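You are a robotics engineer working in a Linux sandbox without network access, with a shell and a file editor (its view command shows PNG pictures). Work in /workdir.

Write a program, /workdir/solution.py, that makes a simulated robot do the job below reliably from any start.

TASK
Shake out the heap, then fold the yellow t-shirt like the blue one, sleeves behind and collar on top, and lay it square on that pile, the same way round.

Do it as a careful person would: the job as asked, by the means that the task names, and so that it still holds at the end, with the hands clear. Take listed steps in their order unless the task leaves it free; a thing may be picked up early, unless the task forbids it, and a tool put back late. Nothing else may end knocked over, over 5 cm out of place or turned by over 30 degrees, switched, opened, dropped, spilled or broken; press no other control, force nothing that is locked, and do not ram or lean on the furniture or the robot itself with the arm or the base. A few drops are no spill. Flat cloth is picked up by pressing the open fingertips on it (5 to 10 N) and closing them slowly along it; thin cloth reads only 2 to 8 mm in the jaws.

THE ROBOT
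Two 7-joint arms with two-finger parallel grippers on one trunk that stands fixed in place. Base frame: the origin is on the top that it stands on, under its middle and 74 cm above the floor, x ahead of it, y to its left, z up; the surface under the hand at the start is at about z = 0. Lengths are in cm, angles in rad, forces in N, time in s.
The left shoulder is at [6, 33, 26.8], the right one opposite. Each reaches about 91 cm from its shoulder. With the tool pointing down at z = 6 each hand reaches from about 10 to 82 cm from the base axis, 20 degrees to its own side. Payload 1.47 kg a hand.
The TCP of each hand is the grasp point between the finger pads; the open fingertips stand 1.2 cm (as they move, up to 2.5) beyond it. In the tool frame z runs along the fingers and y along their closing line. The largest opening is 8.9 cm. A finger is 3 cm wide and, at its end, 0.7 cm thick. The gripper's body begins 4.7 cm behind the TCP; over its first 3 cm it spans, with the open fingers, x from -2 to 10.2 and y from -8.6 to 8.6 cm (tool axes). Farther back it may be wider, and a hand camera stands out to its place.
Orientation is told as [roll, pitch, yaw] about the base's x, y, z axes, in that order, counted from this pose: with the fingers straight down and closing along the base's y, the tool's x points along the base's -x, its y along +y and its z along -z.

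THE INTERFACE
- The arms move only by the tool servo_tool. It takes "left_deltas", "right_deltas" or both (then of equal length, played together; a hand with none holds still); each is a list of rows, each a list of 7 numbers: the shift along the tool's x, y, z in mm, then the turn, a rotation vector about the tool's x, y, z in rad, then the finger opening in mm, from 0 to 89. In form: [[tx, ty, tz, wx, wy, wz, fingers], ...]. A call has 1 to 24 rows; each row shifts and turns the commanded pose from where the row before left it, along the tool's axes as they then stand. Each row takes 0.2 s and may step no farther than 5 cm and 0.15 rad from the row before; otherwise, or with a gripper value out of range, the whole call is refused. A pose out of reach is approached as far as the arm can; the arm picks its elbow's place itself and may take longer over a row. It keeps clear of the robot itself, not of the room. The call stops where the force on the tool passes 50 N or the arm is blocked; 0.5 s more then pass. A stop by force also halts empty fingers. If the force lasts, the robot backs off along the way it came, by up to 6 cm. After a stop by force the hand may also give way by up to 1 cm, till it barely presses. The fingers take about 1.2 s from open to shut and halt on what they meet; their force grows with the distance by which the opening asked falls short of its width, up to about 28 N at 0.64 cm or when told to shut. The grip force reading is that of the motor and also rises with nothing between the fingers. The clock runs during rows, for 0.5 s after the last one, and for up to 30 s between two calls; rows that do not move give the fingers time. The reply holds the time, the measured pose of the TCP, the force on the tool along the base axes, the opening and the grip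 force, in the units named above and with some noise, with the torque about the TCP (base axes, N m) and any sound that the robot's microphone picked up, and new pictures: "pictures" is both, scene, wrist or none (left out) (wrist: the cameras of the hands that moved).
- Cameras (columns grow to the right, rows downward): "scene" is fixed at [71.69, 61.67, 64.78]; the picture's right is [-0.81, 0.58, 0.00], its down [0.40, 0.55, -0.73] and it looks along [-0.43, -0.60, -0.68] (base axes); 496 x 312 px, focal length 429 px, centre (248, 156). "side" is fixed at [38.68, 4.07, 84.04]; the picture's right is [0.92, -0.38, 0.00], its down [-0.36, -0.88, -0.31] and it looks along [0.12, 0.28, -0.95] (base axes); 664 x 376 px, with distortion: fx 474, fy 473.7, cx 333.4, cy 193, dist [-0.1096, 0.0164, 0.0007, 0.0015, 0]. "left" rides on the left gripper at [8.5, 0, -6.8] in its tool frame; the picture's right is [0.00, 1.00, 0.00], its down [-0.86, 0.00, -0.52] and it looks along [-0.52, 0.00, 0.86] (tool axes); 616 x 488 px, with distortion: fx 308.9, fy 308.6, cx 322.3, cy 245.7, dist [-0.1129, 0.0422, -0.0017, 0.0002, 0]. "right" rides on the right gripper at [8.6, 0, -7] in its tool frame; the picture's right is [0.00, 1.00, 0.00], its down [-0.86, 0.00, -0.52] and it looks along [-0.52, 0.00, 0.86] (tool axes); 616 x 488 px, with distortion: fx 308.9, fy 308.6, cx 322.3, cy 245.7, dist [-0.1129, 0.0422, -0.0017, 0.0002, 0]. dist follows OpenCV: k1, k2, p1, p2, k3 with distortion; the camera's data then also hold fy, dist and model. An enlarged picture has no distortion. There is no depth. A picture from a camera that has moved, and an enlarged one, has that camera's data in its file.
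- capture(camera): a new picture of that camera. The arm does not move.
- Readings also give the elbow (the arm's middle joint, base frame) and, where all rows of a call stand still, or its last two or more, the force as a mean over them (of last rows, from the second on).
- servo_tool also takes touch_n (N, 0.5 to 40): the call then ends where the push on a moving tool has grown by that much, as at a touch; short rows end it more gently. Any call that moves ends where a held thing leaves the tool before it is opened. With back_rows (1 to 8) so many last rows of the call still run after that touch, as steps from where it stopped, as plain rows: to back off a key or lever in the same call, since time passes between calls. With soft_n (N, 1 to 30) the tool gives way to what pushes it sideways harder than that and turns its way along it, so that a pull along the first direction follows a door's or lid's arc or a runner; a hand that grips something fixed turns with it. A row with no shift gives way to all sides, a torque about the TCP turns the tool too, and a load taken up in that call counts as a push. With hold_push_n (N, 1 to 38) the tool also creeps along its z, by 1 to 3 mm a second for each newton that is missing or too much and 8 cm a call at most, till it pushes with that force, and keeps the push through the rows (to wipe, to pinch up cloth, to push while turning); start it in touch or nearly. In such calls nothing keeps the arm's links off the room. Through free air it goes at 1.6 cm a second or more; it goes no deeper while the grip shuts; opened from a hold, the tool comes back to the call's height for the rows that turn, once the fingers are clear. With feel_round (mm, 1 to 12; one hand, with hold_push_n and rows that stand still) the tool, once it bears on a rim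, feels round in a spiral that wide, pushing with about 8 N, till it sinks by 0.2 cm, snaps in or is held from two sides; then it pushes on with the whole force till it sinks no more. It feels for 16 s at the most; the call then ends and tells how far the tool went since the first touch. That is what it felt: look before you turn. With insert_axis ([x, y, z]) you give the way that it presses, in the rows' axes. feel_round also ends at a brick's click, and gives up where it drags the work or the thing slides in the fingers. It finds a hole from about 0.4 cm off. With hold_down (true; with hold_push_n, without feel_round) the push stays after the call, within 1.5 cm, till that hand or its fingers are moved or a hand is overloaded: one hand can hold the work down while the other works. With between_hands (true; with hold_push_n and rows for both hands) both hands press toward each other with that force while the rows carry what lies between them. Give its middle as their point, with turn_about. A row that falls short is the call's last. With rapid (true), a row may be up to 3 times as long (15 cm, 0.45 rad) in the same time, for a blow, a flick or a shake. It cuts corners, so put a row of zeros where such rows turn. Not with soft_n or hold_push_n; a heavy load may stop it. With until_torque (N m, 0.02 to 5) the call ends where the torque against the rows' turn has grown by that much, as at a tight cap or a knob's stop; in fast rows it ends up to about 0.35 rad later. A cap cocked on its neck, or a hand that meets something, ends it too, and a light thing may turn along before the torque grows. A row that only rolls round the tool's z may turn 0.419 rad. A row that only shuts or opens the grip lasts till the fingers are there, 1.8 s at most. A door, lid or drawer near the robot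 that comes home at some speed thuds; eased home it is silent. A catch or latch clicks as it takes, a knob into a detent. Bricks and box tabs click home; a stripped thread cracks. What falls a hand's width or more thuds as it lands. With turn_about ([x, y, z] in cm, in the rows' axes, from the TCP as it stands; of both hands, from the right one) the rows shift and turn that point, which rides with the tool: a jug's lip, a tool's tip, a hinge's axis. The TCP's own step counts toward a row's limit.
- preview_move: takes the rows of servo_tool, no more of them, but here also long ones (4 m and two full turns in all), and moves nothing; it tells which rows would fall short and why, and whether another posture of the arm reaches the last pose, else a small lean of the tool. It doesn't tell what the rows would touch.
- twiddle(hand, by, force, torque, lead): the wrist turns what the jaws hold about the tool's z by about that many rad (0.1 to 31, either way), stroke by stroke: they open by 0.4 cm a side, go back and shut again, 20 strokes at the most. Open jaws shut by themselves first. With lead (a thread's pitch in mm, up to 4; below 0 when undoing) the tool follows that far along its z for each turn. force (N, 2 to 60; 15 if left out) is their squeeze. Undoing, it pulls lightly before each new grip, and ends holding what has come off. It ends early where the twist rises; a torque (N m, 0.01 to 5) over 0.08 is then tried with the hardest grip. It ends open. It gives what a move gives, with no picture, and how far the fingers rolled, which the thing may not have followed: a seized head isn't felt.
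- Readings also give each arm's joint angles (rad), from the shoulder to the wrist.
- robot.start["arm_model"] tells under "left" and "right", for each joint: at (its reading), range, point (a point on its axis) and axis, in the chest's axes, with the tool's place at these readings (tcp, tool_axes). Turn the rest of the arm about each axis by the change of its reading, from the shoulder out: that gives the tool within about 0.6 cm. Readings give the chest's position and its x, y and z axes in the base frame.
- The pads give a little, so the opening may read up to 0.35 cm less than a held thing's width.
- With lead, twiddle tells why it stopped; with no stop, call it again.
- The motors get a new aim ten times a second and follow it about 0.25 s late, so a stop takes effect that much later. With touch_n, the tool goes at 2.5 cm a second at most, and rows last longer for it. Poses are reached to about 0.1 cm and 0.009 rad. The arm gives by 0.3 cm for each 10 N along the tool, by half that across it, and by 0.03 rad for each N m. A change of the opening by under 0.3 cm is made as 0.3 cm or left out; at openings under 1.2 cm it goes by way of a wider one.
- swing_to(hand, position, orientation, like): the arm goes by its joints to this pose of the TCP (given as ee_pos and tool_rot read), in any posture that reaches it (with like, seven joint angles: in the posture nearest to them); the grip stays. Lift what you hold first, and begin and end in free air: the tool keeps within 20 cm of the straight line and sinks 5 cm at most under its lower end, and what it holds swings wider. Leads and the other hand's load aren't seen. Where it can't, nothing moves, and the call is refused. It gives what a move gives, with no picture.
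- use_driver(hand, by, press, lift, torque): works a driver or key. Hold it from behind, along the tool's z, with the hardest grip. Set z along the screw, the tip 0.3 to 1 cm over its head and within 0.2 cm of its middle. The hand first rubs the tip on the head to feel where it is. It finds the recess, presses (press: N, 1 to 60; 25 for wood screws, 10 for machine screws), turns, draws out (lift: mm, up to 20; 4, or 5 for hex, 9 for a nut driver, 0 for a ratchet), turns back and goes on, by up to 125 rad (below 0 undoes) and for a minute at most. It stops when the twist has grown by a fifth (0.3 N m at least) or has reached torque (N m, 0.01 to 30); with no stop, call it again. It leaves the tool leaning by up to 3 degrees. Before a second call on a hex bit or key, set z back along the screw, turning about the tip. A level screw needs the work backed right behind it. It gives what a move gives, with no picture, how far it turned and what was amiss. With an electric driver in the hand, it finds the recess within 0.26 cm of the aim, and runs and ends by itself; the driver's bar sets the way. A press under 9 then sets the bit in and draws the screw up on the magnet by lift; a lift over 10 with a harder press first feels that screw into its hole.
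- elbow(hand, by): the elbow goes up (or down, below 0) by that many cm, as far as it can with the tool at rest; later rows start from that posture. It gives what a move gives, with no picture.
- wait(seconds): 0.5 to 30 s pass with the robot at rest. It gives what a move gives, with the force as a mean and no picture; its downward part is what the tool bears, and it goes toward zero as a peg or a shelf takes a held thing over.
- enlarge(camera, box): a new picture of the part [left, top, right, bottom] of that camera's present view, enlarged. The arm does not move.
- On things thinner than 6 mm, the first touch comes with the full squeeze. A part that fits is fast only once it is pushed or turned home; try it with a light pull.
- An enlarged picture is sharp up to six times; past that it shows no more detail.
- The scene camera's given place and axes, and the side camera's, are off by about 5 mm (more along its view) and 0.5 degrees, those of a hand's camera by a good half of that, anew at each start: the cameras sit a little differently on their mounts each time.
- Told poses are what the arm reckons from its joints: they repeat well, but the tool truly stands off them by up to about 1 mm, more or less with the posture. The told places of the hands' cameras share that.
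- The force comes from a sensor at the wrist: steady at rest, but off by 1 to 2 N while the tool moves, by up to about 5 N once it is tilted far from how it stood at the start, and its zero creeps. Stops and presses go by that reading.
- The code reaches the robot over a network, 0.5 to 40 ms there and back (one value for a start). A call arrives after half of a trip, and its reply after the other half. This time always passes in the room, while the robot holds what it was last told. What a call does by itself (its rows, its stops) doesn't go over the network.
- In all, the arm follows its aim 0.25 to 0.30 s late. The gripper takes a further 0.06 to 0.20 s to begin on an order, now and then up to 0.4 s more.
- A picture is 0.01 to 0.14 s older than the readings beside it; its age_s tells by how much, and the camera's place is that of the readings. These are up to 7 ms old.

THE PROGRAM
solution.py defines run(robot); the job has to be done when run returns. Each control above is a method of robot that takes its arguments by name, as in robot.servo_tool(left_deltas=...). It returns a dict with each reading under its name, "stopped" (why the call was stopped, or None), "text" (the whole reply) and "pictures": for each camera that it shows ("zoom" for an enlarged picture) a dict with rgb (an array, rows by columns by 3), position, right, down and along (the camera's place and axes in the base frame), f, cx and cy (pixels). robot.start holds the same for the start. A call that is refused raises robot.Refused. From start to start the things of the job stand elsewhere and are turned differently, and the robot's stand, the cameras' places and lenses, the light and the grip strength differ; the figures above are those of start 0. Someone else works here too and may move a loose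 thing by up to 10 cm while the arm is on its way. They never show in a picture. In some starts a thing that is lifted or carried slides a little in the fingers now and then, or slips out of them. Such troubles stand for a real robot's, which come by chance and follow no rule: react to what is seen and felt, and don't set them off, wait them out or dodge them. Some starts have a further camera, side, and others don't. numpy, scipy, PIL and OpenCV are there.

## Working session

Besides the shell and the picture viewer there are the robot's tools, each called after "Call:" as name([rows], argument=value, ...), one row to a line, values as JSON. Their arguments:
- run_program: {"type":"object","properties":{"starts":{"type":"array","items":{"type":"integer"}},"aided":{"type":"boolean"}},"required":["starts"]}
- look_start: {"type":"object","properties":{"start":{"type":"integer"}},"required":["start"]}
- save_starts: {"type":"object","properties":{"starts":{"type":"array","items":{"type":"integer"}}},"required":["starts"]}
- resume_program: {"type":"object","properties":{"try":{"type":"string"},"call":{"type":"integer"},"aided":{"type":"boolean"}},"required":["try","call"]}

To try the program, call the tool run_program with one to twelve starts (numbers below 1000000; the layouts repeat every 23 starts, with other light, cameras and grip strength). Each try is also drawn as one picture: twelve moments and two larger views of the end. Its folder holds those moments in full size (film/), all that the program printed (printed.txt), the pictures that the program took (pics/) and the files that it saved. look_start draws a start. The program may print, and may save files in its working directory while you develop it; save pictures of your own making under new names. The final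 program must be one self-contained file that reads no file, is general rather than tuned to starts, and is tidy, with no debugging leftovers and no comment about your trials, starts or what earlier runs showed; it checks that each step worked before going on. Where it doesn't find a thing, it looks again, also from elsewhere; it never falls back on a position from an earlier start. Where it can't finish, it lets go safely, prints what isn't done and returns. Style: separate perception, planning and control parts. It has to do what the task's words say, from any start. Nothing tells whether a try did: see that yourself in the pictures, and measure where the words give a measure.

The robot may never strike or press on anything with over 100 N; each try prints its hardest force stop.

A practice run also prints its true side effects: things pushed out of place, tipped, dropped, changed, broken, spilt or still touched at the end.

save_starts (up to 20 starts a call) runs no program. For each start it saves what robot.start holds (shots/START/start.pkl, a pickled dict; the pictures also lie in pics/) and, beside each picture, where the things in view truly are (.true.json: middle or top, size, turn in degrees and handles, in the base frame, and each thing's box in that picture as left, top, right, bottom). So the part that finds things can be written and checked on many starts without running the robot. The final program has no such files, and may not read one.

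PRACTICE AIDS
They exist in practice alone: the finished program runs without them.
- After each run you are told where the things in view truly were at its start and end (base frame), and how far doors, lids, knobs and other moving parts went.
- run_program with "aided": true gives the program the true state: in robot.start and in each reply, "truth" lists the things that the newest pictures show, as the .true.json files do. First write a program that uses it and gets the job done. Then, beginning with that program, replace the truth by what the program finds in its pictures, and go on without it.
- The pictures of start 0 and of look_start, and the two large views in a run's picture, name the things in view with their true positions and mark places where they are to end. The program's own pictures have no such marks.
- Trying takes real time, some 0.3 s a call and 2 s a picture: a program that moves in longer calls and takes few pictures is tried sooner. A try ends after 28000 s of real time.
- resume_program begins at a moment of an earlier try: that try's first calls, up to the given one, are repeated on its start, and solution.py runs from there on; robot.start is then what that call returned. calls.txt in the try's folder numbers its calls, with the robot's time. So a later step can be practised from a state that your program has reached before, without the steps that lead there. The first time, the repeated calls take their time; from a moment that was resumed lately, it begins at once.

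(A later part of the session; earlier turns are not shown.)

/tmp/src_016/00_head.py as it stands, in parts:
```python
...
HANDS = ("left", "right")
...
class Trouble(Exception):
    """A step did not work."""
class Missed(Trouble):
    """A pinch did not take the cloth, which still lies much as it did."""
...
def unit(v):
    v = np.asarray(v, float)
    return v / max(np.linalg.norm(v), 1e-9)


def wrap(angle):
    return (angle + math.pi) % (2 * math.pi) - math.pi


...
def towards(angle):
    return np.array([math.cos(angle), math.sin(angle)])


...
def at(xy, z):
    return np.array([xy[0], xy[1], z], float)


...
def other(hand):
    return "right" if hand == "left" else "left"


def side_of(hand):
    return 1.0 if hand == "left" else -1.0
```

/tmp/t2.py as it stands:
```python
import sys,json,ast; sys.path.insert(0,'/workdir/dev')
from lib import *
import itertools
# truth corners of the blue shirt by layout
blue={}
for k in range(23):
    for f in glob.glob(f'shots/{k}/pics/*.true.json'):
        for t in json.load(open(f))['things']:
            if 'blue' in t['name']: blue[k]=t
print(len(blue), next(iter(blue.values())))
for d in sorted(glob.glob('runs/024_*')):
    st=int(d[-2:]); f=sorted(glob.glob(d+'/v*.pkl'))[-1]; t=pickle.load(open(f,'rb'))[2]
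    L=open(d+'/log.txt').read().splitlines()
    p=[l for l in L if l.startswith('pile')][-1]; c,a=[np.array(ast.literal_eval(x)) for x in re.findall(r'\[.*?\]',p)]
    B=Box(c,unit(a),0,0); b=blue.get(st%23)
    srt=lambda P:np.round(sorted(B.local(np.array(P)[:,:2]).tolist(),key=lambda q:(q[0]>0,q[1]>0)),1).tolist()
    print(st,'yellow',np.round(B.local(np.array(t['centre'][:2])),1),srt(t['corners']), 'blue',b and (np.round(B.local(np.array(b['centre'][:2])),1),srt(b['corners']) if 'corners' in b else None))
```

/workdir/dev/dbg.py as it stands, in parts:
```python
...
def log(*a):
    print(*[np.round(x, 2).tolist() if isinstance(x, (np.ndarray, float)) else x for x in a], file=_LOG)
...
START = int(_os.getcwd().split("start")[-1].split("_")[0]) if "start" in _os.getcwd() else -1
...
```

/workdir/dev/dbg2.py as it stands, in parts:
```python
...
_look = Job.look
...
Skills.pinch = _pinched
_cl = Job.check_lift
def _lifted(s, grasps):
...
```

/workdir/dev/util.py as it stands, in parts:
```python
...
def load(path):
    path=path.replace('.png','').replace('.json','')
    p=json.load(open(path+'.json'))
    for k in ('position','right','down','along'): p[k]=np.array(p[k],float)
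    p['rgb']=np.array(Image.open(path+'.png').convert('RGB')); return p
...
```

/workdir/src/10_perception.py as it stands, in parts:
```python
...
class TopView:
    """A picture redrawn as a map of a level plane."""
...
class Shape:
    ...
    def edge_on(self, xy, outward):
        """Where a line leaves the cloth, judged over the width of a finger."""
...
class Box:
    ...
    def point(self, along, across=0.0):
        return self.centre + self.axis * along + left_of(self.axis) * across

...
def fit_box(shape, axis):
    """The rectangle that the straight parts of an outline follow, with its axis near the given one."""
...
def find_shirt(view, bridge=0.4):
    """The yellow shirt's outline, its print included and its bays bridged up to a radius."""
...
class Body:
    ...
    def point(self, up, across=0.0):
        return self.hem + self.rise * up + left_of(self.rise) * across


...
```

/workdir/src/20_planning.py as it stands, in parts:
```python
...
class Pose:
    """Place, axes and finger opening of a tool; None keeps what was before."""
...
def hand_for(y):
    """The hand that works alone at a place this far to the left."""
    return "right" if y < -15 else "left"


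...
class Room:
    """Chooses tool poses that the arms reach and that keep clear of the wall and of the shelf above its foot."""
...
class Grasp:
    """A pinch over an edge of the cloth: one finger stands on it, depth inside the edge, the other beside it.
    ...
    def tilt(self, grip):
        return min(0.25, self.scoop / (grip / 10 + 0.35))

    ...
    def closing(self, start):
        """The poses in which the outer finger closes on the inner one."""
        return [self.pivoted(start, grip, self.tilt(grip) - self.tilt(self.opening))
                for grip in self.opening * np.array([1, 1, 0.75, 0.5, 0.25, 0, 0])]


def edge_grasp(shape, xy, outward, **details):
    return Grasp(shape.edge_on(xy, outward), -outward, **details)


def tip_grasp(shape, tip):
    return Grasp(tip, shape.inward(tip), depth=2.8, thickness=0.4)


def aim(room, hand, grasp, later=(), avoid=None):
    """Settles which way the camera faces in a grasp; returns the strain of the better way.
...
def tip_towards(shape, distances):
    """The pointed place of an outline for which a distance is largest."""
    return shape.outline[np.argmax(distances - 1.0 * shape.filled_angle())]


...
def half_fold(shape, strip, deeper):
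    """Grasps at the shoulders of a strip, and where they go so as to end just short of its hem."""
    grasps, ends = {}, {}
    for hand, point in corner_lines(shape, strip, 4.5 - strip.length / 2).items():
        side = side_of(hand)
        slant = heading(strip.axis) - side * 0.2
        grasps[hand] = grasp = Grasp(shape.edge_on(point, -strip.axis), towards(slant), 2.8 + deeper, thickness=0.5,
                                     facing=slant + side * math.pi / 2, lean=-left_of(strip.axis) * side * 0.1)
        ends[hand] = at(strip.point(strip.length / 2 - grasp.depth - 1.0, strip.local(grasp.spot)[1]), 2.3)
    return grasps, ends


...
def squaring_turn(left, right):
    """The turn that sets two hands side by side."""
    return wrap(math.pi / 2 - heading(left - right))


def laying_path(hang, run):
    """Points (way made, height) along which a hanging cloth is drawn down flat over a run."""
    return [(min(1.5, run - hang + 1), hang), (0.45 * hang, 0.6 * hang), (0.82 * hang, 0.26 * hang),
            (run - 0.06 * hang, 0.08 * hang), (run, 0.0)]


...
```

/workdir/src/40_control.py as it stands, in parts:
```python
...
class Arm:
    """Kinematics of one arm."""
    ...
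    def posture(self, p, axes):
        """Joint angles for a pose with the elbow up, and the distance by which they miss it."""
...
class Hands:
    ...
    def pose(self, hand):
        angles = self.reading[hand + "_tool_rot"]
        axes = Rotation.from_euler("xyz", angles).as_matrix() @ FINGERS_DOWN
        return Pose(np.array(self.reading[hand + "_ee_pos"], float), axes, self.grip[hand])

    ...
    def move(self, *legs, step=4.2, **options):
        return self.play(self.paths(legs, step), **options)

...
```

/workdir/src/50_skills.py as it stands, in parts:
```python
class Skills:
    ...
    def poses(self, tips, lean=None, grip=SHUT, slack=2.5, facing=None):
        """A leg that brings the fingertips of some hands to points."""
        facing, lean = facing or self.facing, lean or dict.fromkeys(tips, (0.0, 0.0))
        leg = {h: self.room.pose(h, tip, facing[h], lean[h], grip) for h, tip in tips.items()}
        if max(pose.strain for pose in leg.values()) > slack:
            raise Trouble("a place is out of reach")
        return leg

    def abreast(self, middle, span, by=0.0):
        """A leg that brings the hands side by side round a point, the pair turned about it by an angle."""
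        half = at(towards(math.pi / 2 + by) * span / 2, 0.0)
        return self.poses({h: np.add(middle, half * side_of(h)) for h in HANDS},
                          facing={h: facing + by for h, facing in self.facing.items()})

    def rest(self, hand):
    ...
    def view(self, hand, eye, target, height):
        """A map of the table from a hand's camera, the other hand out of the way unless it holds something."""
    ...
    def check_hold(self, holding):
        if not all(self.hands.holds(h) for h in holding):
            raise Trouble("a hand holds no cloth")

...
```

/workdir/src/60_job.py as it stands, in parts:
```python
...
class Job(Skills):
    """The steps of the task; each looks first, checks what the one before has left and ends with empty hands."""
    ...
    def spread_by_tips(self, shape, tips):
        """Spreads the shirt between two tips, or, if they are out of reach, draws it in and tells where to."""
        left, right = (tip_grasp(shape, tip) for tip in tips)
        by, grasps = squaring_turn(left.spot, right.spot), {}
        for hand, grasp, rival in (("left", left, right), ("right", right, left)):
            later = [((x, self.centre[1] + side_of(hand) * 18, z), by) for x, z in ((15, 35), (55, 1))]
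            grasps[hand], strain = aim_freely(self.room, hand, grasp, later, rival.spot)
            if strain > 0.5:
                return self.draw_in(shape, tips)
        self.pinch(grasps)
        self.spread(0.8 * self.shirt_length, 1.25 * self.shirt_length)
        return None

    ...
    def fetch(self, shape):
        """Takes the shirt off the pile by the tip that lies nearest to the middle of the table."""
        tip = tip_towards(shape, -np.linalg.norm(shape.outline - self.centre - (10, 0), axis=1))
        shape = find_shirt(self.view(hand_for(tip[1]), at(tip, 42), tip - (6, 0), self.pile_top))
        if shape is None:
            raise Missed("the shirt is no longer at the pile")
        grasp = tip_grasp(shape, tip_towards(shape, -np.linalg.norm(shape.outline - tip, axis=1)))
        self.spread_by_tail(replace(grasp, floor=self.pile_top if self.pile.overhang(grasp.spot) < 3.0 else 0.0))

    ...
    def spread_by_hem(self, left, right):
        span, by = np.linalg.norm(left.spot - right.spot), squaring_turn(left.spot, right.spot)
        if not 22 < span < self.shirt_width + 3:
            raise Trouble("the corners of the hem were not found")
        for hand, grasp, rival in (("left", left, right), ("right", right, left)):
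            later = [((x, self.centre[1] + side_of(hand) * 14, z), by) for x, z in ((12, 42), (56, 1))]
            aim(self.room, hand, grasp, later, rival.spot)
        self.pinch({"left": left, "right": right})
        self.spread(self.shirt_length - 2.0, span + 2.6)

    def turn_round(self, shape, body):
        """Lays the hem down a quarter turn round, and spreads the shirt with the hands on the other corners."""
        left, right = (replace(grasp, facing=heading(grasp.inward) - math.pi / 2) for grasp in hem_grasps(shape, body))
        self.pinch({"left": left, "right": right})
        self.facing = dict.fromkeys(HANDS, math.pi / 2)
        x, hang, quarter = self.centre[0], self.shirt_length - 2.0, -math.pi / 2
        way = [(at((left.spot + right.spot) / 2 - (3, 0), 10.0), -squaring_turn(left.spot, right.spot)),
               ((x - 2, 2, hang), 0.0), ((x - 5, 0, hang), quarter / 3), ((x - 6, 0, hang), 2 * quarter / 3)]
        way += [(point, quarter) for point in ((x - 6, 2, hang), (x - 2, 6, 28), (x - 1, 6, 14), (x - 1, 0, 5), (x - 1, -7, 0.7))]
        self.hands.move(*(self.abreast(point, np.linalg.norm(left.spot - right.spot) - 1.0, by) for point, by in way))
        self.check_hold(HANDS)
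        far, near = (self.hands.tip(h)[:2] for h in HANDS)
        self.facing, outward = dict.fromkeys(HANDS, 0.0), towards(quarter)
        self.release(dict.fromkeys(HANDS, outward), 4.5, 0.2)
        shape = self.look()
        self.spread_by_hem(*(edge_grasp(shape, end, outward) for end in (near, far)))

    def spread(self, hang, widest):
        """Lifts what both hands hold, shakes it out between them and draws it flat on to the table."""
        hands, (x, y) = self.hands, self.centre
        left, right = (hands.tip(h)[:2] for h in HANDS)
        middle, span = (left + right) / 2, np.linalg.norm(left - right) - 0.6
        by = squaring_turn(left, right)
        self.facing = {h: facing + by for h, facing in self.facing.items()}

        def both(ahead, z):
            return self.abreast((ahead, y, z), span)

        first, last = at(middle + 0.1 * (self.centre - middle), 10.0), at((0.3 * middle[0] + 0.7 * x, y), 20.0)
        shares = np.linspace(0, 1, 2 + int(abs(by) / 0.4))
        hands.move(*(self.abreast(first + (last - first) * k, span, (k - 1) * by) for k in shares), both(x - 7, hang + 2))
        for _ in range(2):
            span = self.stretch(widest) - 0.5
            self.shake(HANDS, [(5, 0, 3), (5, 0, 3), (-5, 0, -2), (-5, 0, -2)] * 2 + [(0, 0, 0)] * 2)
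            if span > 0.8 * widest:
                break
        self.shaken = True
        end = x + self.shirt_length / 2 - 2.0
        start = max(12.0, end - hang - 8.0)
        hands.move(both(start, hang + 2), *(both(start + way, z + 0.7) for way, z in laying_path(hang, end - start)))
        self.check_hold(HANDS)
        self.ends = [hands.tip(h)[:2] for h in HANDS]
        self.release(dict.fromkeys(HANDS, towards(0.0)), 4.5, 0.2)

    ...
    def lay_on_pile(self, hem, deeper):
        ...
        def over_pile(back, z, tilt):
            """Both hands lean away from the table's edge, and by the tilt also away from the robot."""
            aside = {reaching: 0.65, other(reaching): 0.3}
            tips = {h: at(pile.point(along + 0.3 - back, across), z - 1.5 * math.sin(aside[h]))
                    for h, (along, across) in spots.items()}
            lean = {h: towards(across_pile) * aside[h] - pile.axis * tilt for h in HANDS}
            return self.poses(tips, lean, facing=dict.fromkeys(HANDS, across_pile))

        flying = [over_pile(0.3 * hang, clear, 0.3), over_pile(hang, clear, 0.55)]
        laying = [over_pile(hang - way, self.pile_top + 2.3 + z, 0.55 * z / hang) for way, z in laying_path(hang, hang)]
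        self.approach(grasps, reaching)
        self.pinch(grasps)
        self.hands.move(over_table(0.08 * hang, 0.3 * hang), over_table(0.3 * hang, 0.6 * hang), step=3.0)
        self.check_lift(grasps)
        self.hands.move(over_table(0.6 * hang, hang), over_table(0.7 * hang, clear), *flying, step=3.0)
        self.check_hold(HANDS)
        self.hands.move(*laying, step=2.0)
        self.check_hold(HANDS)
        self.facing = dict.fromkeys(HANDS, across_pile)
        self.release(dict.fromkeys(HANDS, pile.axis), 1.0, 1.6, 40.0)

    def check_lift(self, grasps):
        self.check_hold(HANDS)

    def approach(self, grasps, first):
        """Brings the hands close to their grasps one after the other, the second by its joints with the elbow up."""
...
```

```bash
cd /workdir && sed -i 's/^print(len(blue).*//' /tmp/t2.py && python3 /tmp/t2.py | cut -c1-330; ls runs/024_start36/pics | tail -3; cat runs/024_start36/pics/$(ls runs/024_start36/pics | grep json | tail -1) | head -c 600
```

```text
36 yellow [-0.8 -1.2] [[-9.6, -10.3], [-10.4, 6.0], [10.9, -7.4], [9.4, 8.0]] blue None
37 yellow [-0.6 -0.3] [[-10.1, -8.8], [-9.6, 7.6], [9.3, -7.7], [10.2, 7.3]] blue None
38 yellow [-0.8 -0.7] [[-10.6, -9.5], [-9.9, 7.8], [10.0, -9.1], [10.3, 7.9]] blue None
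39 yellow [-0.6 -0.4] [[-10.2, -8.7], [-10.1, 7.5], [9.2, -8.7], [9.7, 8.4]] blue None
44 yellow [-1.4 -0.7] [[-9.2, -10.2], [-11.3, 6.2], [9.6, -7.2], [9.7, 7.9]] blue None
46 yellow [-0.7 -0.7] [[-10.4, -8.8], [-10.0, 7.6], [8.9, -8.7], [9.3, 7.5]] blue None
47 yellow [-0.6 -0.8] [[-9.0, -9.6], [-9.8, 7.6], [11.3, -7.7], [10.6, 8.0]] blue None
48 yellow [-0.7 -0.3] [[-8.7, -9.8], [-9.7, 8.8], [9.5, -8.3], [8.6, 9.5]] blue None
49 yellow [ 0.1 -1. ] [[-8.8, -10.4], [-9.7, 5.8], [11.6, -8.0], [10.3, 8.6]] blue None
50 yellow [-0.5  0.7] [[-10.3, -7.3], [-9.6, 8.7], [9.8, -7.7], [9.8, 8.5]] blue None
52 yellow [ 0.1 -0.9] [[-8.5, -10.0], [-9.2, 7.0], [11.7, -7.9], [10.8, 7.9]] blue None
54 yellow [-0.8 -1. ] [[-9.6, -9.8], [-10.4, 7.3], [10.0, -7.7], [10.3, 8.5]] blue None
150_right.png
162_right.json
162_right.png
{"position": [33.88, -43.12, 38.25], "right": [-0.0005, -1.0, -0.0007], "down": [-0.9629, 0.0003, 0.2698], "along": [-0.2698, 0.0009, -0.9629], "f": 308.9, "cx": 322.3, "cy": 245.7, "fy": 308.6, "dist": [-0.1129, 0.0422, -0.0017, 0.0002, 0], "model": "radial", "age_s": 0.039}
```

```bash
cd /workdir && cp -r src /tmp/src_024 && python3 - <<'E'
import re
def sub(f,a,b):
    s=open(f).read(); assert s.count(a)==1,(f,a,s.count(a)); open(f,'w').write(s.replace(a,b))
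P,J,S='src/20_planning.py','src/60_job.py','src/50_skills.py'
sub(P,"return min(0.25, self.scoop / (grip / 10 + 0.35))","return self.scoop / max(3.0, grip / 10 + 0.35)")
sub(P,"""2.8 + deeper, thickness=0.5,
                                     facing=slant""","""2.8 + deeper, thickness=0.5,
                                     scoop=0.3, facing=slant""")
sub(P,'''def laying_path(hang, run):''','''def side_by_side(middle, span, by=0.0):
    """Points for both hands, a span apart round a middle and turned about it by an angle."""
    half = at(towards(math.pi / 2 + by) * span / 2, 0.0)
    return {h: np.add(middle, half * side_of(h)) for h in HANDS}


def lifting_path(left, right, centre):
    """Middles, with the turn still to make, through which two hands rise from their spots and come side by side."""
    middle, by = (left + right) / 2, squaring_turn(left, right)
    first, last = at(middle + 0.1 * (centre - middle), 10.0), at((0.3 * middle[0] + 0.7 * centre[0], centre[1]), 20.0)
    return [(first + (last - first) * k, (k - 1) * by) for k in np.linspace(0, 1, 2 + int(abs(by) / 0.4))]


def spreading_points(hand, left, right, centre, span, height):
    """Points, with the turn made by then, that a hand passes when both hands spread the shirt from two spots."""
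    by = squaring_turn(left, right)
    lifting = [(side_by_side(middle, np.linalg.norm(left - right), rest)[hand], by + rest)
               for middle, rest in lifting_path(left, right, centre)]
    return lifting + [(side_by_side((x, centre[1], z), span)[hand], by) for x, z in ((14, height), (55, 1))]


def laying_path(hang, run):''')
sub(S,'''        half = at(towards(math.pi / 2 + by) * span / 2, 0.0)
        return self.poses({h: np.add(middle, half * side_of(h)) for h in HANDS},
                          facing={h: facing + by for h, facing in self.facing.items()})
''','''        return self.poses(side_by_side(middle, span, by), facing={h: facing + by for h, facing in self.facing.items()})
''')
sub(J,'''        by, grasps = squaring_turn(left.spot, right.spot), {}
''','''        grasps = {}
''')
sub(J,'''            later = [((x, self.centre[1] + side_of(hand) * 18, z), by) for x, z in ((15, 35), (55, 1))]
''','''            later = spreading_points(hand, left.spot, right.spot, self.centre, 36.0, 35.0)
''')
sub(J,'''        span, by = np.linalg.norm(left.spot - right.spot), squaring_turn(left.spot, right.spot)
''','''        span = np.linalg.norm(left.spot - right.spot)
''')
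sub(J,'''            later = [((x, self.centre[1] + side_of(hand) * 14, z), by) for x, z in ((12, 42), (56, 1))]
            aim(self.room, hand, grasp, later, rival.spot)
''','''            aim(self.room, hand, grasp, spreading_points(hand, left.spot, right.spot, self.centre, 28.0, 42.0), rival.spot)
''')
sub(J,'''        middle, span = (left + right) / 2, np.linalg.norm(left - right) - 0.6
        by = squaring_turn(left, right)
        self.facing = {h: facing + by for h, facing in self.facing.items()}
''','''        span = np.linalg.norm(left - right) - 0.6
        self.facing = {h: facing + squaring_turn(left, right) for h, facing in self.facing.items()}
''')
sub(J,'''        first, last = at(middle + 0.1 * (self.centre - middle), 10.0), at((0.3 * middle[0] + 0.7 * x, y), 20.0)
        shares = np.linspace(0, 1, 2 + int(abs(by) / 0.4))
        hands.move(*(self.abreast(first + (last - first) * k, span, (k - 1) * by) for k in shares), both(x - 7, hang + 2))
''','''        hands.move(*(self.abreast(middle, span, by) for middle, by in lifting_path(left, right, self.centre)),
                   both(x - 7, hang + 2))
''')
sub(J,'''        """Takes the shirt off the pile by the tip that lies nearest to the middle of the table."""
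        tip = tip_towards(shape, -np.linalg.norm(shape.outline - self.centre - (10, 0), axis=1))
        shape = find_shirt(self.view(hand_for(tip[1]), at(tip, 42), tip - (6, 0), self.pile_top))
        if shape is None:
            raise Missed("the shirt is no longer at the pile")
        grasp = tip_grasp(shape, tip_towards(shape, -np.linalg.norm(shape.outline - tip, axis=1)))
''','''        """Takes the shirt off the pile by the edge that faces the free part of the table."""
        outward = unit(self.centre - self.pile.centre)
        edge = shape.edge_on(shape.centre, outward)
        shape = find_shirt(self.view(hand_for(edge[1]), at(edge, 42), edge - (6, 0), self.pile_top))
        if shape is None:
            raise Missed("the shirt is no longer at the pile")
        grasp = edge_grasp(shape, edge, outward, depth=3.2, thickness=0.4)
''')
sub(J,'''            """Both hands lean away from the table's edge, and by the tilt also away from the robot."""
            aside = {reaching: 0.65, other(reaching): 0.3}
            tips = {h: at(pile.point(along + 0.3 - back, across), z - 1.5 * math.sin(aside[h]))
''','''            """Both hands lean away from the table's edge, and by the tilt also away from the robot.

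            Their lean swings the hanging end outwards, so they keep to the inner side till that end has landed.
            """
            aside, inwards = {reaching: 0.65, other(reaching): 0.3}, side_of(reaching) * 1.25 * back / hang
            tips = {h: at(pile.point(along + 0.3 - back, across + inwards), z - 1.5 * math.sin(aside[h]))
''')
sub(J,"        self.check_lift(grasps)\n","        self.check_hold(HANDS)\n")
sub(J,'''    def check_lift(self, grasps):
        self.check_hold(HANDS)

''','')
s=open('dev/dbg2.py').read(); open('dev/dbg2.py','w').write(s[:s.index('_cl = Job.check_lift')])
E
cat dev/mock.py; cat mk.sh
```

```text
"""kinematic stand-in: checks rows, reach, shelf; draws a fixed polygon"""
import sys, os, pickle, json, numpy as np, cv2, shutil
from scipy.spatial.transform import Rotation as Rot
src=open('/workdir/solution.py').read()
st=int(sys.argv[1]) if len(sys.argv)>1 else 8
d=f'/tmp/mock_start{st}'; shutil.rmtree(d,ignore_errors=True); os.makedirs(d); os.chdir(d)
G={'__name__':'sol'}; exec(compile(src,'/workdir/solution.py','exec'),G)
D=np.diag([-1.,1,-1])
half=[(0,0),(14,0),(14,24),(19.5,22.5),(23.5,31),(14,37),(6,39.5),(0,38.5)]
poly=np.array(half+[(-x,y) for x,y in half[-2:0:-1]],float)
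SH=np.stack([61-poly[:,1],poly[:,0]+0],1)
PILE=np.array([float(v) for v in os.environ.get('PILE','0,-9').split(',')]); WALL=71.3; YC=np.clip(PILE[1]+3.5,0,8)
HEAP=np.array([float(v) for v in os.environ.get('HEAP','55,27').split(',')])
SEQ=os.environ.get('SEQ','heap,T,flat,flat,side1,strip,packet,done').split(',')
half=[(0,0),(16,0),(16,24),(20,23.5),(24,33),(6,42),(0,41)]
poly=np.array(half+[(-x,y) for x,y in half[-2:0:-1]],float)
F=lambda P:np.stack([58-np.array(P,float)[:,1],np.array(P,float)[:,0]+YC],1)
SHAPES=dict(heap=HEAP+np.array([[3,-12.5],[9,-6],[9,2],[5,8],[-5.4,11],[-9,6.5],[-8,-1],[-3,-9]]),T=F([(-16,34),(16,34),(16,9),(24,3),(23,1),(-23,1),(-24,3),(-16,9)]),flat=F(poly),up=F(poly),
  side1=F(np.c_[np.maximum(poly[:,0],-8.8),poly[:,1]]),strip=F(np.c_[np.clip(poly[:,0],-8.8,8.8),np.where(poly[:,1]>30,np.maximum(poly[:,1],40.5),poly[:,1])]),packet=F([(-8.8,-1),(8.8,-1),(8.8,20),(-8.8,20)]),done=np.array([[17,-31],[38,-31],[38,-48],[17,-48.]])+PILE,
  kite=F([(25,2),(-25,2),(-15,32),(-5,28)]),tri=F([(25,2),(-25,2),(0,20)]),tail=F([(24,18),(-24,20),(0,28)]),turned=np.stack([36+poly[:,0],-9+poly[:,1]*0.55],1))
class Refused(Exception): pass
class Mock:
    Refused=Refused
    def __init__(s):
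        s.start=pickle.load(open(f'/workdir/shots/{st%23}/start.pkl','rb')); s.r={k:v for k,v in s.start.items() if k not in('pictures','arm_model')}
        s.arm={h:G['Arm'](s.start['arm_model'][h],np.array([0,0,26.8])) for h in('left','right')}
        s.r['truth']=[{'name':'yellow t-shirt','own_corners':[[57,15,0],[57,-15,0],[30,23.5,0],[30,-23.5,0]],'neck':[22.5,0,0],'lies_open':1,'centre':[38,3,0]}]; s.n=0; s.start['truth']=s.r['truth']
    def pose(s,h): return np.array(s.r[h+'_ee_pos'],float),Rot.from_euler('xyz',s.r[h+'_tool_rot']).as_matrix()@D
    def set(s,h,p,R): s.r[h+'_ee_pos']=list(p); s.r[h+'_tool_rot']=list(Rot.from_matrix(R@D).as_euler('xyz'))
    def check(s,h,p,R,warn):
        q,e=s.arm[h].posture(p,R); s.r[h+'_joint angles']=list(q)
        tcp,T,P,A=s.arm[h].forward(q)
        if e>0.3: warn.setdefault(h+' reach',(p.round(1),R[:,2].round(2),round(e,1),q.round(2)))
        if abs(q[6])>2.85 and s.n>1: warn.setdefault(h+' q7',(p.round(1),q.round(2)))
        if q[3]>3.06: warn.setdefault(h+' q4',(p.round(1),q.round(2)))
        balls=[(p+R@[0,0,-27],5.5),(P[4],6),(p+R@[8.5,0,-7.5],3),(p+R@[0,0,-12],5.5),(p+R@[0,0,-20],5),((P[3]+P[4])/2,6),(P[3],7)]
        for c,r in balls:
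            if np.hypot(max(0,50.5-c[0]),max(0,62-c[2]))<r: warn.setdefault(h+' shelf',(p.round(1),c.round(1)))
            if c[0]+r>WALL: warn.setdefault(h+' wall',(p.round(1),c.round(1)))
            if c[2]-r<0: warn.setdefault(h+' table',(p.round(1),c.round(1)))
            if c[2]+r>82: warn.setdefault(h+' high',(p.round(1),c.round(1)))
            if np.hypot(c[0],c[1])<r+6: warn.setdefault(h+' pole',(p.round(1),c.round(1)))
        s.balls[h]=balls
        if len(s.balls)==2 and (h=='right' or not s.both):
            m=min(np.linalg.norm(a-b)-ra-rb for a,ra in s.balls['left'] for b,rb in s.balls['right'])
            if m<1: warn.setdefault('arms',(h,p.round(1),round(m,1)))
    both=False; balls={}; k=0; was=False
    def stage(s): return SEQ[min(s.k,len(SEQ)-1)]
    def shape(s): return SHAPES[s.stage()]
    def rep(s,dt,**k):
        s.n+=1; s.r['t']+=dt; return dict(s.r,stopped=None,text='',**k)
    def servo_tool(s,left_deltas=None,right_deltas=None,rapid=False,**kw):
        warn={}; rows={h:r for h,r in(('left',left_deltas),('right',right_deltas)) if r}
        n=len(next(iter(rows.values()))); assert 1<=n<=24 and all(len(r)==n for r in rows.values())
        json.dumps(kw); s.both=len(rows)==2
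        for i in range(n):
            for h,rr in rows.items():
                r=rr[i]; k=3 if rapid else 1; p,R=s.pose(h)
                if np.linalg.norm(r[:3])>50*k or np.linalg.norm(r[3:6])>0.15*k or not 0<=r[6]<=89: raise Refused(f'row {i} {h} {np.round(r,3)}')
                p=p+R@r[:3]/10; R=R@Rot.from_rotvec(r[3:6]).as_matrix(); s.set(h,p,R); s.r[h+'_width']=max(r[6]/10,0.45); s.r[h+'_grasp_force']=25 if r[6]<3 else 0
                if i%2==(n-1)%2: s.check(h,p,R,warn)
        now=any(s.r[h+'_width']<0.5 for h in s.arm)
        if s.was and not now: s.k+=1
        s.was=now
        for k,v in warn.items(): print('call',s.n+1,k,*v)
        return s.rep(n*0.2+0.5)
    def swing_to(s,hand,position,orientation,like=None):
        s.set(hand,np.array(position),Rot.from_euler('xyz',orientation).as_matrix()@D); w={}; s.check(hand,*s.pose(hand),w)
        for k,v in w.items(): print('swing',k,*v)
        return s.rep(4)
    def elbow(s,hand,by): return s.rep(1)
    def wait(s,seconds): return s.rep(seconds)
    def preview_move(s,**k): return s.rep(0)
    def capture(s,camera):
        pic=dict(s.start['pictures'][camera])
        if camera in s.arm:
            p,R=s.pose(camera); pic.update(position=p+R@[8.5,0,-6.8],right=R@[0,1,0],down=R@[-.856,0,-.517],along=R@[-.517,0,.856])
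            im=np.zeros_like(pic['rgb']); im[:]=(180,145,110)
            for P,z,c in((np.array([[17,-31],[38,-31],[38,-35],[36.5,-39.5],[38,-44],[38,-48],[17,-48.]])+PILE,3.5,(60,120,200)),(s.shape(),0.3,(200,160,30)))+((((np.array([[30,-4],[38,-4],[38,4],[30,4.]])+[0,YC],0.3,(40,60,140)),)) if s.stage()=='up' else ())+((np.array([[31,-36],[36,-36],[36,-43],[31,-43.]])+PILE,3.5,(45,95,165)),(np.array([[WALL,-70],[90,-70],[90,60],[WALL,60.]]),0,(110,140,120))):
                P=np.vstack([np.linspace(a,b,16) for a,b in zip(P,np.roll(P,-1,0))])
                uv=G['project'](pic,np.c_[P,np.full(len(P),z)]); uv=uv[uv[:,0]>-3e3]
                if len(uv)>2: cv2.fillPoly(im,[uv.astype(np.int32)],c)
            pic['rgb']=im
        return s.rep(0.05,pictures={camera:pic})
G['reject']=lambda *a:None; G['ATTEMPTS']=1; G['SPREADS']=6
m=Mock(); G['run'](m); print('done calls',m.n,'t',round(m.r['t']))
cd /workdir; cat src/*.py dev/dbg.py $@ > solution.py; python3 -m py_compile solution.py; date
```

```bash
cd /workdir && cat > /tmp/t3.py <<'E'
import sys,ast; sys.path.insert(0,'/workdir/dev')
from lib import *
st=pickle.load(open('shots/8/start.pkl','rb'))
arm={h:Arm(st['arm_model'][h],np.array([0,0,26.8])) for h in HANDS}
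SH={h:arm[h].shoulder for h in HANDS}
n=0
for f in sorted(glob.glob('runs/01[456]_*/log.txt')+glob.glob('runs/024_*/log.txt')):
    L=open(f).read().splitlines()
    p=[l for l in L if l.startswith('pile')]
    if not p or 'wall' not in p[0]: continue
    wall=float(p[0].split()[-1]); c=ast.literal_eval(re.findall(r'\[.*?\]',p[0])[0]); room=Room(SH,wall)
    centre=np.array([min(wall,72)-34.5,np.clip(c[1]+43,0,8)])
    for i,l in enumerate(L[:-2]):
        if l.startswith(('== spread_by_tips','== spread_by_hem')) and L[i+1].startswith('== pinch left') and L[i+2].startswith('== pinch right'):
            tips='tips' in l; G2={}
            for m in L[i+1:i+3]:
                e,w=[np.array(ast.literal_eval(x)) for x in re.findall(r'\[.*?\]',m)]
                G2[m.split()[2]]=(Grasp(e,unit(w),depth=2.8 if tips else 2.3,thickness=0.4),float(m.split()[-1]))
            for h in HANDS:
                g,old=G2[h]; lft,rgt=G2['left'][0].spot,G2['right'][0].spot
                s=aim(room,h,g,spreading_points(h,lft,rgt,centre,*((36,35) if tips else (28,42))),G2[other(h)][0].spot); n+=1
                if s>0.2 or abs(wrap(g.facing-old))>0.1: print(f[5:-8],l[3:],h,g.edge,'old',old,'new',round(g.facing,2),'strain',round(s,2))
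print(n)
E
python3 /tmp/t3.py | head -40
cat > /tmp/t4.py <<'E'
import sys,ast; sys.path.insert(0,'/workdir/dev')
from lib import *
st=pickle.load(open('shots/8/start.pkl','rb'))
arm={h:Arm(st['arm_model'][h],np.array([0,0,26.8])) for h in HANDS}
print(arm['left'].limits)
SH={h:arm[h].shoulder for h in HANDS}; room=Room(SH,71.3)
for d in sorted(glob.glob('runs/024_*')):
    L=open(d+'/log.txt').read().split('== fold_in_half 0.0')[1]; k=int(re.search(r'== look (\d+)',L)[1])
    pic,g,t=pickle.load(open(f'{d}/v{k:02d}_look.pkl','rb')); sh=find_shirt(TopView(pic,1.0,Pose(*g))); strip=fit_box(sh,np.array([1.,0]))
    gr,ends=half_fold(sh,strip,0.0); out=[]
    for h,g in gr.items():
        for sc in (0,0.3):
            g.scoop=sc; p=g.pose(room,h); last=g.closing(p)[-1]
            out.append((h[0],sc,round(p.strain,1),np.round(p.lean,2).tolist(),round(arm[h].posture(p.p,p.axes)[0][3],2),round(arm[h].posture(last.p,last.axes)[0][3],2)))
    print(d[-2:],*out)
E
python3 /tmp/t4.py | cut -c1-250
```

```text
[[-3.05433  3.05433]
 [-2.02458  2.05949]
 [-3.05433  3.05433]
 [-0.05236  3.15905]
 [-3.05433  3.05433]
 [-1.65806  3.10669]
 [-3.05433  3.05433]]
36 ('l', 0, 0.0, [-0.03, -0.1], np.float64(2.97), np.float64(2.91)) ('l', 0.3, 0.1, [0.03, -0.11], np.float64(3.01), np.float64(2.98)) ('r', 0, 0.0, [-0.01, 0.1], np.float64(2.93), np.float64(2.89)) ('r', 0.3, 0.0, [0.04, 0.11], np.float64(2.96), np.
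37 ('l', 0, 0.0, [0.03, 0.15], np.float64(2.97), np.float64(2.92)) ('l', 0.3, 0.0, [0.09, 0.14], np.float64(3.0), np.float64(2.97)) ('r', 0, 0.0, [-0.02, 0.1], np.float64(2.74), np.float64(2.69)) ('r', 0.3, 0.0, [0.04, 0.11], np.float64(2.77), np.flo
38 ('l', 0, 0.0, [-0.02, -0.1], np.float64(2.92), np.float64(2.87)) ('l', 0.3, 0.0, [0.04, -0.11], np.float64(2.95), np.float64(2.93)) ('r', 0, 0.0, [-0.02, 0.1], np.float64(2.97), np.float64(2.91)) ('r', 0.3, 0.0, [0.03, 0.11], np.float64(3.0), np.f
39 ('l', 0, 0.0, [-0.02, -0.1], np.float64(2.9), np.float64(2.85)) ('l', 0.3, 0.0, [0.04, -0.11], np.float64(2.93), np.float64(2.91)) ('r', 0, 0.0, [-0.01, 0.05], np.float64(2.96), np.float64(2.9)) ('r', 0.3, 0.0, [0.05, 0.06], np.float64(2.99), np.f
44 ('l', 0, 0.0, [-0.02, -0.1], np.float64(2.95), np.float64(2.9)) ('l', 0.3, 0.0, [0.04, -0.11], np.float64(2.98), np.float64(2.95)) ('r', 0, 0.0, [-0.02, 0.1], np.float64(2.96), np.float64(2.9)) ('r', 0.3, 0.0, [0.03, 0.11], np.float64(2.99), np.fl
46 ('l', 0, 0.0, [-0.02, -0.1], np.float64(2.98), np.float64(2.92)) ('l', 0.3, 0.2, [0.04, -0.11], np.float64(3.01), np.float64(2.99)) ('r', 0, 0.0, [-0.02, 0.1], np.float64(2.92), np.float64(2.87)) ('r', 0.3, 0.0, [0.04, 0.11], np.float64(2.95), np.
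47 ('l', 0, 0.0, [-0.02, -0.1], np.float64(2.94), np.float64(2.89)) ('l', 0.3, 0.0, [0.04, -0.11], np.float64(2.97), np.float64(2.95)) ('r', 0, 0.0, [-0.01, 0.05], np.float64(2.98), np.float64(2.93)) ('r', 0.3, 0.0, [0.05, 0.06], np.float64(3.01), np
48 ('l', 0, 0.0, [-0.02, -0.1], np.float64(2.9), np.float64(2.85)) ('l', 0.3, 0.0, [0.04, -0.11], np.float64(2.93), np.float64(2.91)) ('r', 0, 0.0, [-0.01, 0.05], np.float64(2.96), np.float64(2.91)) ('r', 0.3, 0.0, [0.05, 0.06], np.float64(3.0), np.f
49 ('l', 0, 0.0, [-0.01, -0.05], np.float64(2.96), np.float64(2.91)) ('l', 0.3, 0.0, [0.05, -0.06], np.float64(2.99), np.float64(2.96)) ('r', 0, 0.0, [-0.02, 0.1], np.float64(2.94), np.float64(2.89)) ('r', 0.3, 0.0, [0.04, 0.11], np.float64(2.97), np
50 ('l', 0, 0.0, [-0.02, -0.1], np.float64(2.95), np.float64(2.89)) ('l', 0.3, 0.0, [0.03, -0.11], np.float64(2.98), np.float64(2.95)) ('r', 0, 0.0, [-0.02, 0.1], np.float64(2.93), np.float64(2.88)) ('r', 0.3, 0.0, [0.04, 0.11], np.float64(2.97), np.
52 ('l', 0, 0.0, [-0.01, -0.05], np.float64(2.99), np.float64(2.94)) ('l', 0.3, 0.3, [0.05, -0.06], np.float64(3.02), np.float64(2.99)) ('r', 0, 0.0, [-0.02, 0.1], np.float64(2.9), np.float64(2.85)) ('r', 0.3, 0.0, [0.03, 0.11], np.float64(2.93), np.
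54 ('l', 0, 0.0, [0.0, 0.0], np.float64(2.99), np.float64(2.94)) ('l', 0.3, 0.2, [0.06, -0.01], np.float64(3.02), np.float64(2.99)) ('r', 0, 0.0, [-0.02, 0.1], np.float64(2.84), np.float64(2.79)) ('r', 0.3, 0.0, [0.03, 0.11], np.float64(2.88), np.floTraceback (most recent call last):
  File "/tmp/t3.py", line 11, in <module>
    wall=float(p[0].split()[-1]); c=ast.literal_eval(re.findall(r'\[.*?\]',p[0])[0]); room=Room(SH,wall)
ValueError: could not convert string to float: '0.0]'
```

```bash
cd /workdir && sed -i 's/wall=float(p\[0\].split()\[-1\])/wall=float(p[0].split("wall")[1].split()[0])/' /tmp/t3.py && python3 /tmp/t3.py | head -40
```

```text
015_start14 spread_by_tips right [66.6  26.67] old 0.87 new 0.86 strain 0.6
015_start15 spread_by_tips right [66.8   7.47] old 0.74 new 0.74 strain 0.75
016_start27 spread_by_hem right [49.5 -7.4] old 3.14 new 0.0 strain 0.66
016_start29 spread_by_hem right [48.57 -9.7 ] old 0.0 new 0.0 strain 0.23
016_start35 spread_by_hem right [49.54 -9.8 ] old 3.14 new 0.0 strain 0.9
016_start35 spread_by_hem right [49.48 -8.7 ] old 3.14 new 0.0 strain 0.39
024_start44 spread_by_hem left [ 23.66 -10.4 ] old 3.14 new 0.0 strain 0.0
024_start44 spread_by_hem right [49.03 -9.2 ] old 3.14 new 0.0 strain 0.9
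024_start44 spread_by_hem left [50.52 -8.2 ] old 3.19 new 0.05 strain 0.75
024_start44 spread_by_hem right [25.48 -8.65] old 3.19 new 0.05 strain 0.0
024_start47 spread_by_hem left [23.28 -9.1 ] old 3.14 new 0.0 strain 0.0
024_start47 spread_by_hem right [48.07 -8.  ] old 0.0 new 0.0 strain 0.87
024_start47 spread_by_hem left [48.69 -7.2 ] old 3.16 new 0.02 strain 0.47
024_start48 spread_by_hem right [ 32.7  -15.07] old 1.65 new -1.49 strain 1.19
216
```

```bash
cd /workdir && python3 - <<'E'
def sub(f,a,b):
    s=open(f).read(); assert s.count(a)==1,(f,a,s.count(a)); open(f,'w').write(s.replace(a,b))
sub('src/20_planning.py',"""    return lifting + [(side_by_side((x, centre[1], z), span)[hand], by) for x, z in ((14, height), (55, 1))]
""","""    laying = [(max(12.0, centre[0] + 13.0 - height), centre[1], height), (centre[0] + 18.5, centre[1], 1.0)]
    return lifting + [(side_by_side(middle, span)[hand], by) for middle in laying]
""")
E
python3 /tmp/t3.py | head -40; sh mk.sh dev/dbg2.py; for p in 0,-9 5,0 0,5; do PILE=$p python3 dev/mock.py 8 | cut -c1-150 | tail -12; done; SEQ=heap,T,up,turned,flat,flat,side1,strip,packet,done python3 dev/mock.py 8 | cut -c1-150 | tail
```

```text
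015_start14 spread_by_tips right [66.6  26.67] old 0.87 new 0.86 strain 0.6
015_start15 spread_by_tips right [66.8   7.47] old 0.74 new 0.74 strain 0.75
016_start24 spread_by_hem right [49.3 -9.3] old 0.0 new 0.0 strain 0.77
016_start27 spread_by_hem right [49.08 -9.4 ] old 0.0 new 0.0 strain 0.48
016_start29 spread_by_hem right [48.57 -9.7 ] old 0.0 new 0.0 strain 1.04
024_start44 spread_by_hem right [49.07 -9.8 ] old 0.0 new 0.0 strain 0.8
024_start44 spread_by_hem left [ 23.66 -10.4 ] old 3.14 new 0.0 strain 0.0
024_start44 spread_by_hem right [25.48 -8.65] old 3.19 new 0.05 strain 0.0
024_start47 spread_by_hem left [23.28 -9.1 ] old 3.14 new 0.0 strain 0.0
024_start47 spread_by_hem right [48.07 -8.  ] old 0.0 new 0.0 strain 1.8
024_start48 spread_by_hem left [28.8   9.72] old 1.65 new 1.65 strain 0.6
216
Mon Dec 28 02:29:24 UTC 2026
call 77 arms right [57.3 -6.4 10.5] -0.1
call 78 arms right [57.3 -6.4  6. ] -0.1
call 79 arms right [57.3 -6.4  2.5] -0.1
call 80 arms right [52.6 -6.4  7. ] 0.1
call 81 arms right [46.3 -6.4 15.5] 0.1
call 82 arms right [ 24.2 -53.4  26.4] -0.7
call 83 arms right [ 19.8 -53.   25.1] -0.8
call 84 arms right [ 33.  -54.2   8.9] -0.7
call 85 arms right [ 34.  -54.2  10.5] -0.7
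call 86 arms right [ 34.1 -51.9  16.8] 0.9
The yellow shirt lies folded on the pile.
done calls 98 t 197
call 58 arms right [55.7  2.4 10.9] 0.8
call 77 arms right [57.3 -2.9 10.5] -0.1
call 78 arms right [57.3 -2.9  6. ] -0.1
call 79 arms right [57.3 -2.9  2.5] -0.1
call 80 arms right [52.6 -2.9  7. ] 0.1
call 81 arms right [46.3 -2.9 15.5] 0.1
call 82 arms right [ 24.3 -43.9  26.4] -0.8
call 83 arms right [ 24.8 -43.9  25.2] -0.8
call 84 arms right [ 38.  -45.1   9. ] -0.7
call 85 arms right [ 39.  -45.1  10.5] -0.7
The yellow shirt lies folded on the pile.
done calls 98 t 193
call 77 arms right [57.3  1.6 10.5] -0.1
call 78 arms right [57.3  1.6  6. ] -0.1
call 79 arms right [57.3  1.6  2.5] -0.1
call 80 arms right [52.6  1.6  7.1] 0.1
call 81 arms right [46.2  1.6 15.7] 0.1
call 82 arms right [ 19.1 -39.   26.6] -0.8
call 83 arms right [ 20.1 -39.   24.1] -0.8
call 84 arms right [ 33.  -40.2   9. ] -0.7
call 85 arms right [ 34.  -40.2  10.6] -0.7
call 86 arms right [ 34.  -40.2  16.6] -0.7
The yellow shirt lies folded on the pile.
done calls 98 t 193
call 100 arms right [57.3 -6.4  2.5] -0.1
call 101 arms right [52.6 -6.4  7. ] 0.1
call 102 arms right [46.3 -6.4 15.5] 0.1
call 103 arms right [ 24.2 -53.4  26.4] -0.7
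call 104 arms right [ 19.8 -53.   25.1] -0.8
call 105 arms right [ 33.  -54.2   8.9] -0.7
call 106 arms right [ 34.  -54.2  10.5] -0.7
call 107 arms right [ 34.1 -51.9  16.8] 0.9
The yellow shirt lies folded on the pile.
done calls 119 t 250
```

```bash
cd /workdir && cat dev/e10.py
```

```text
LAST_ATTEMPT_S, LAST_SPREAD_S = 300.0, 560.0
if START in (36, 44, 47):
    _flatten = Job.flatten
    def _turned(s):
        flat = _flatten(s)
        if not hasattr(s, "turned"):
            s.turned = True
            s.turn_round(*flat)
            flat = _flatten(s)
        return flat
    Job.flatten = _turned
```

```bash
cd /workdir && cat > dev/e11.py <<'E'
LAST_ATTEMPT_S, LAST_SPREAD_S = 380.0, 620.0
if START in (55, 56):
    _flatten = Job.flatten
    def _turned(s):
        flat = _flatten(s)
        if not hasattr(s, "turned"):
            s.turned = True
            s.turn_round(*flat)
            flat = _flatten(s)
        return flat
    Job.flatten = _turned
if START in (57, 58):
    _pat = Job.pat
    def _spoilt(s, packet):
        if not hasattr(s, "spoilt"):
            s.spoilt = True
            raise Trouble("forced redo")
        _pat(s, packet)
    Job.pat = _spoilt
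E
sh mk.sh dev/dbg2.py dev/e11.py && python3 dev/mock.py 9 | tail -2
```

```text
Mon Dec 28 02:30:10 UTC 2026
The yellow shirt lies folded on the pile.
done calls 98 t 197
```

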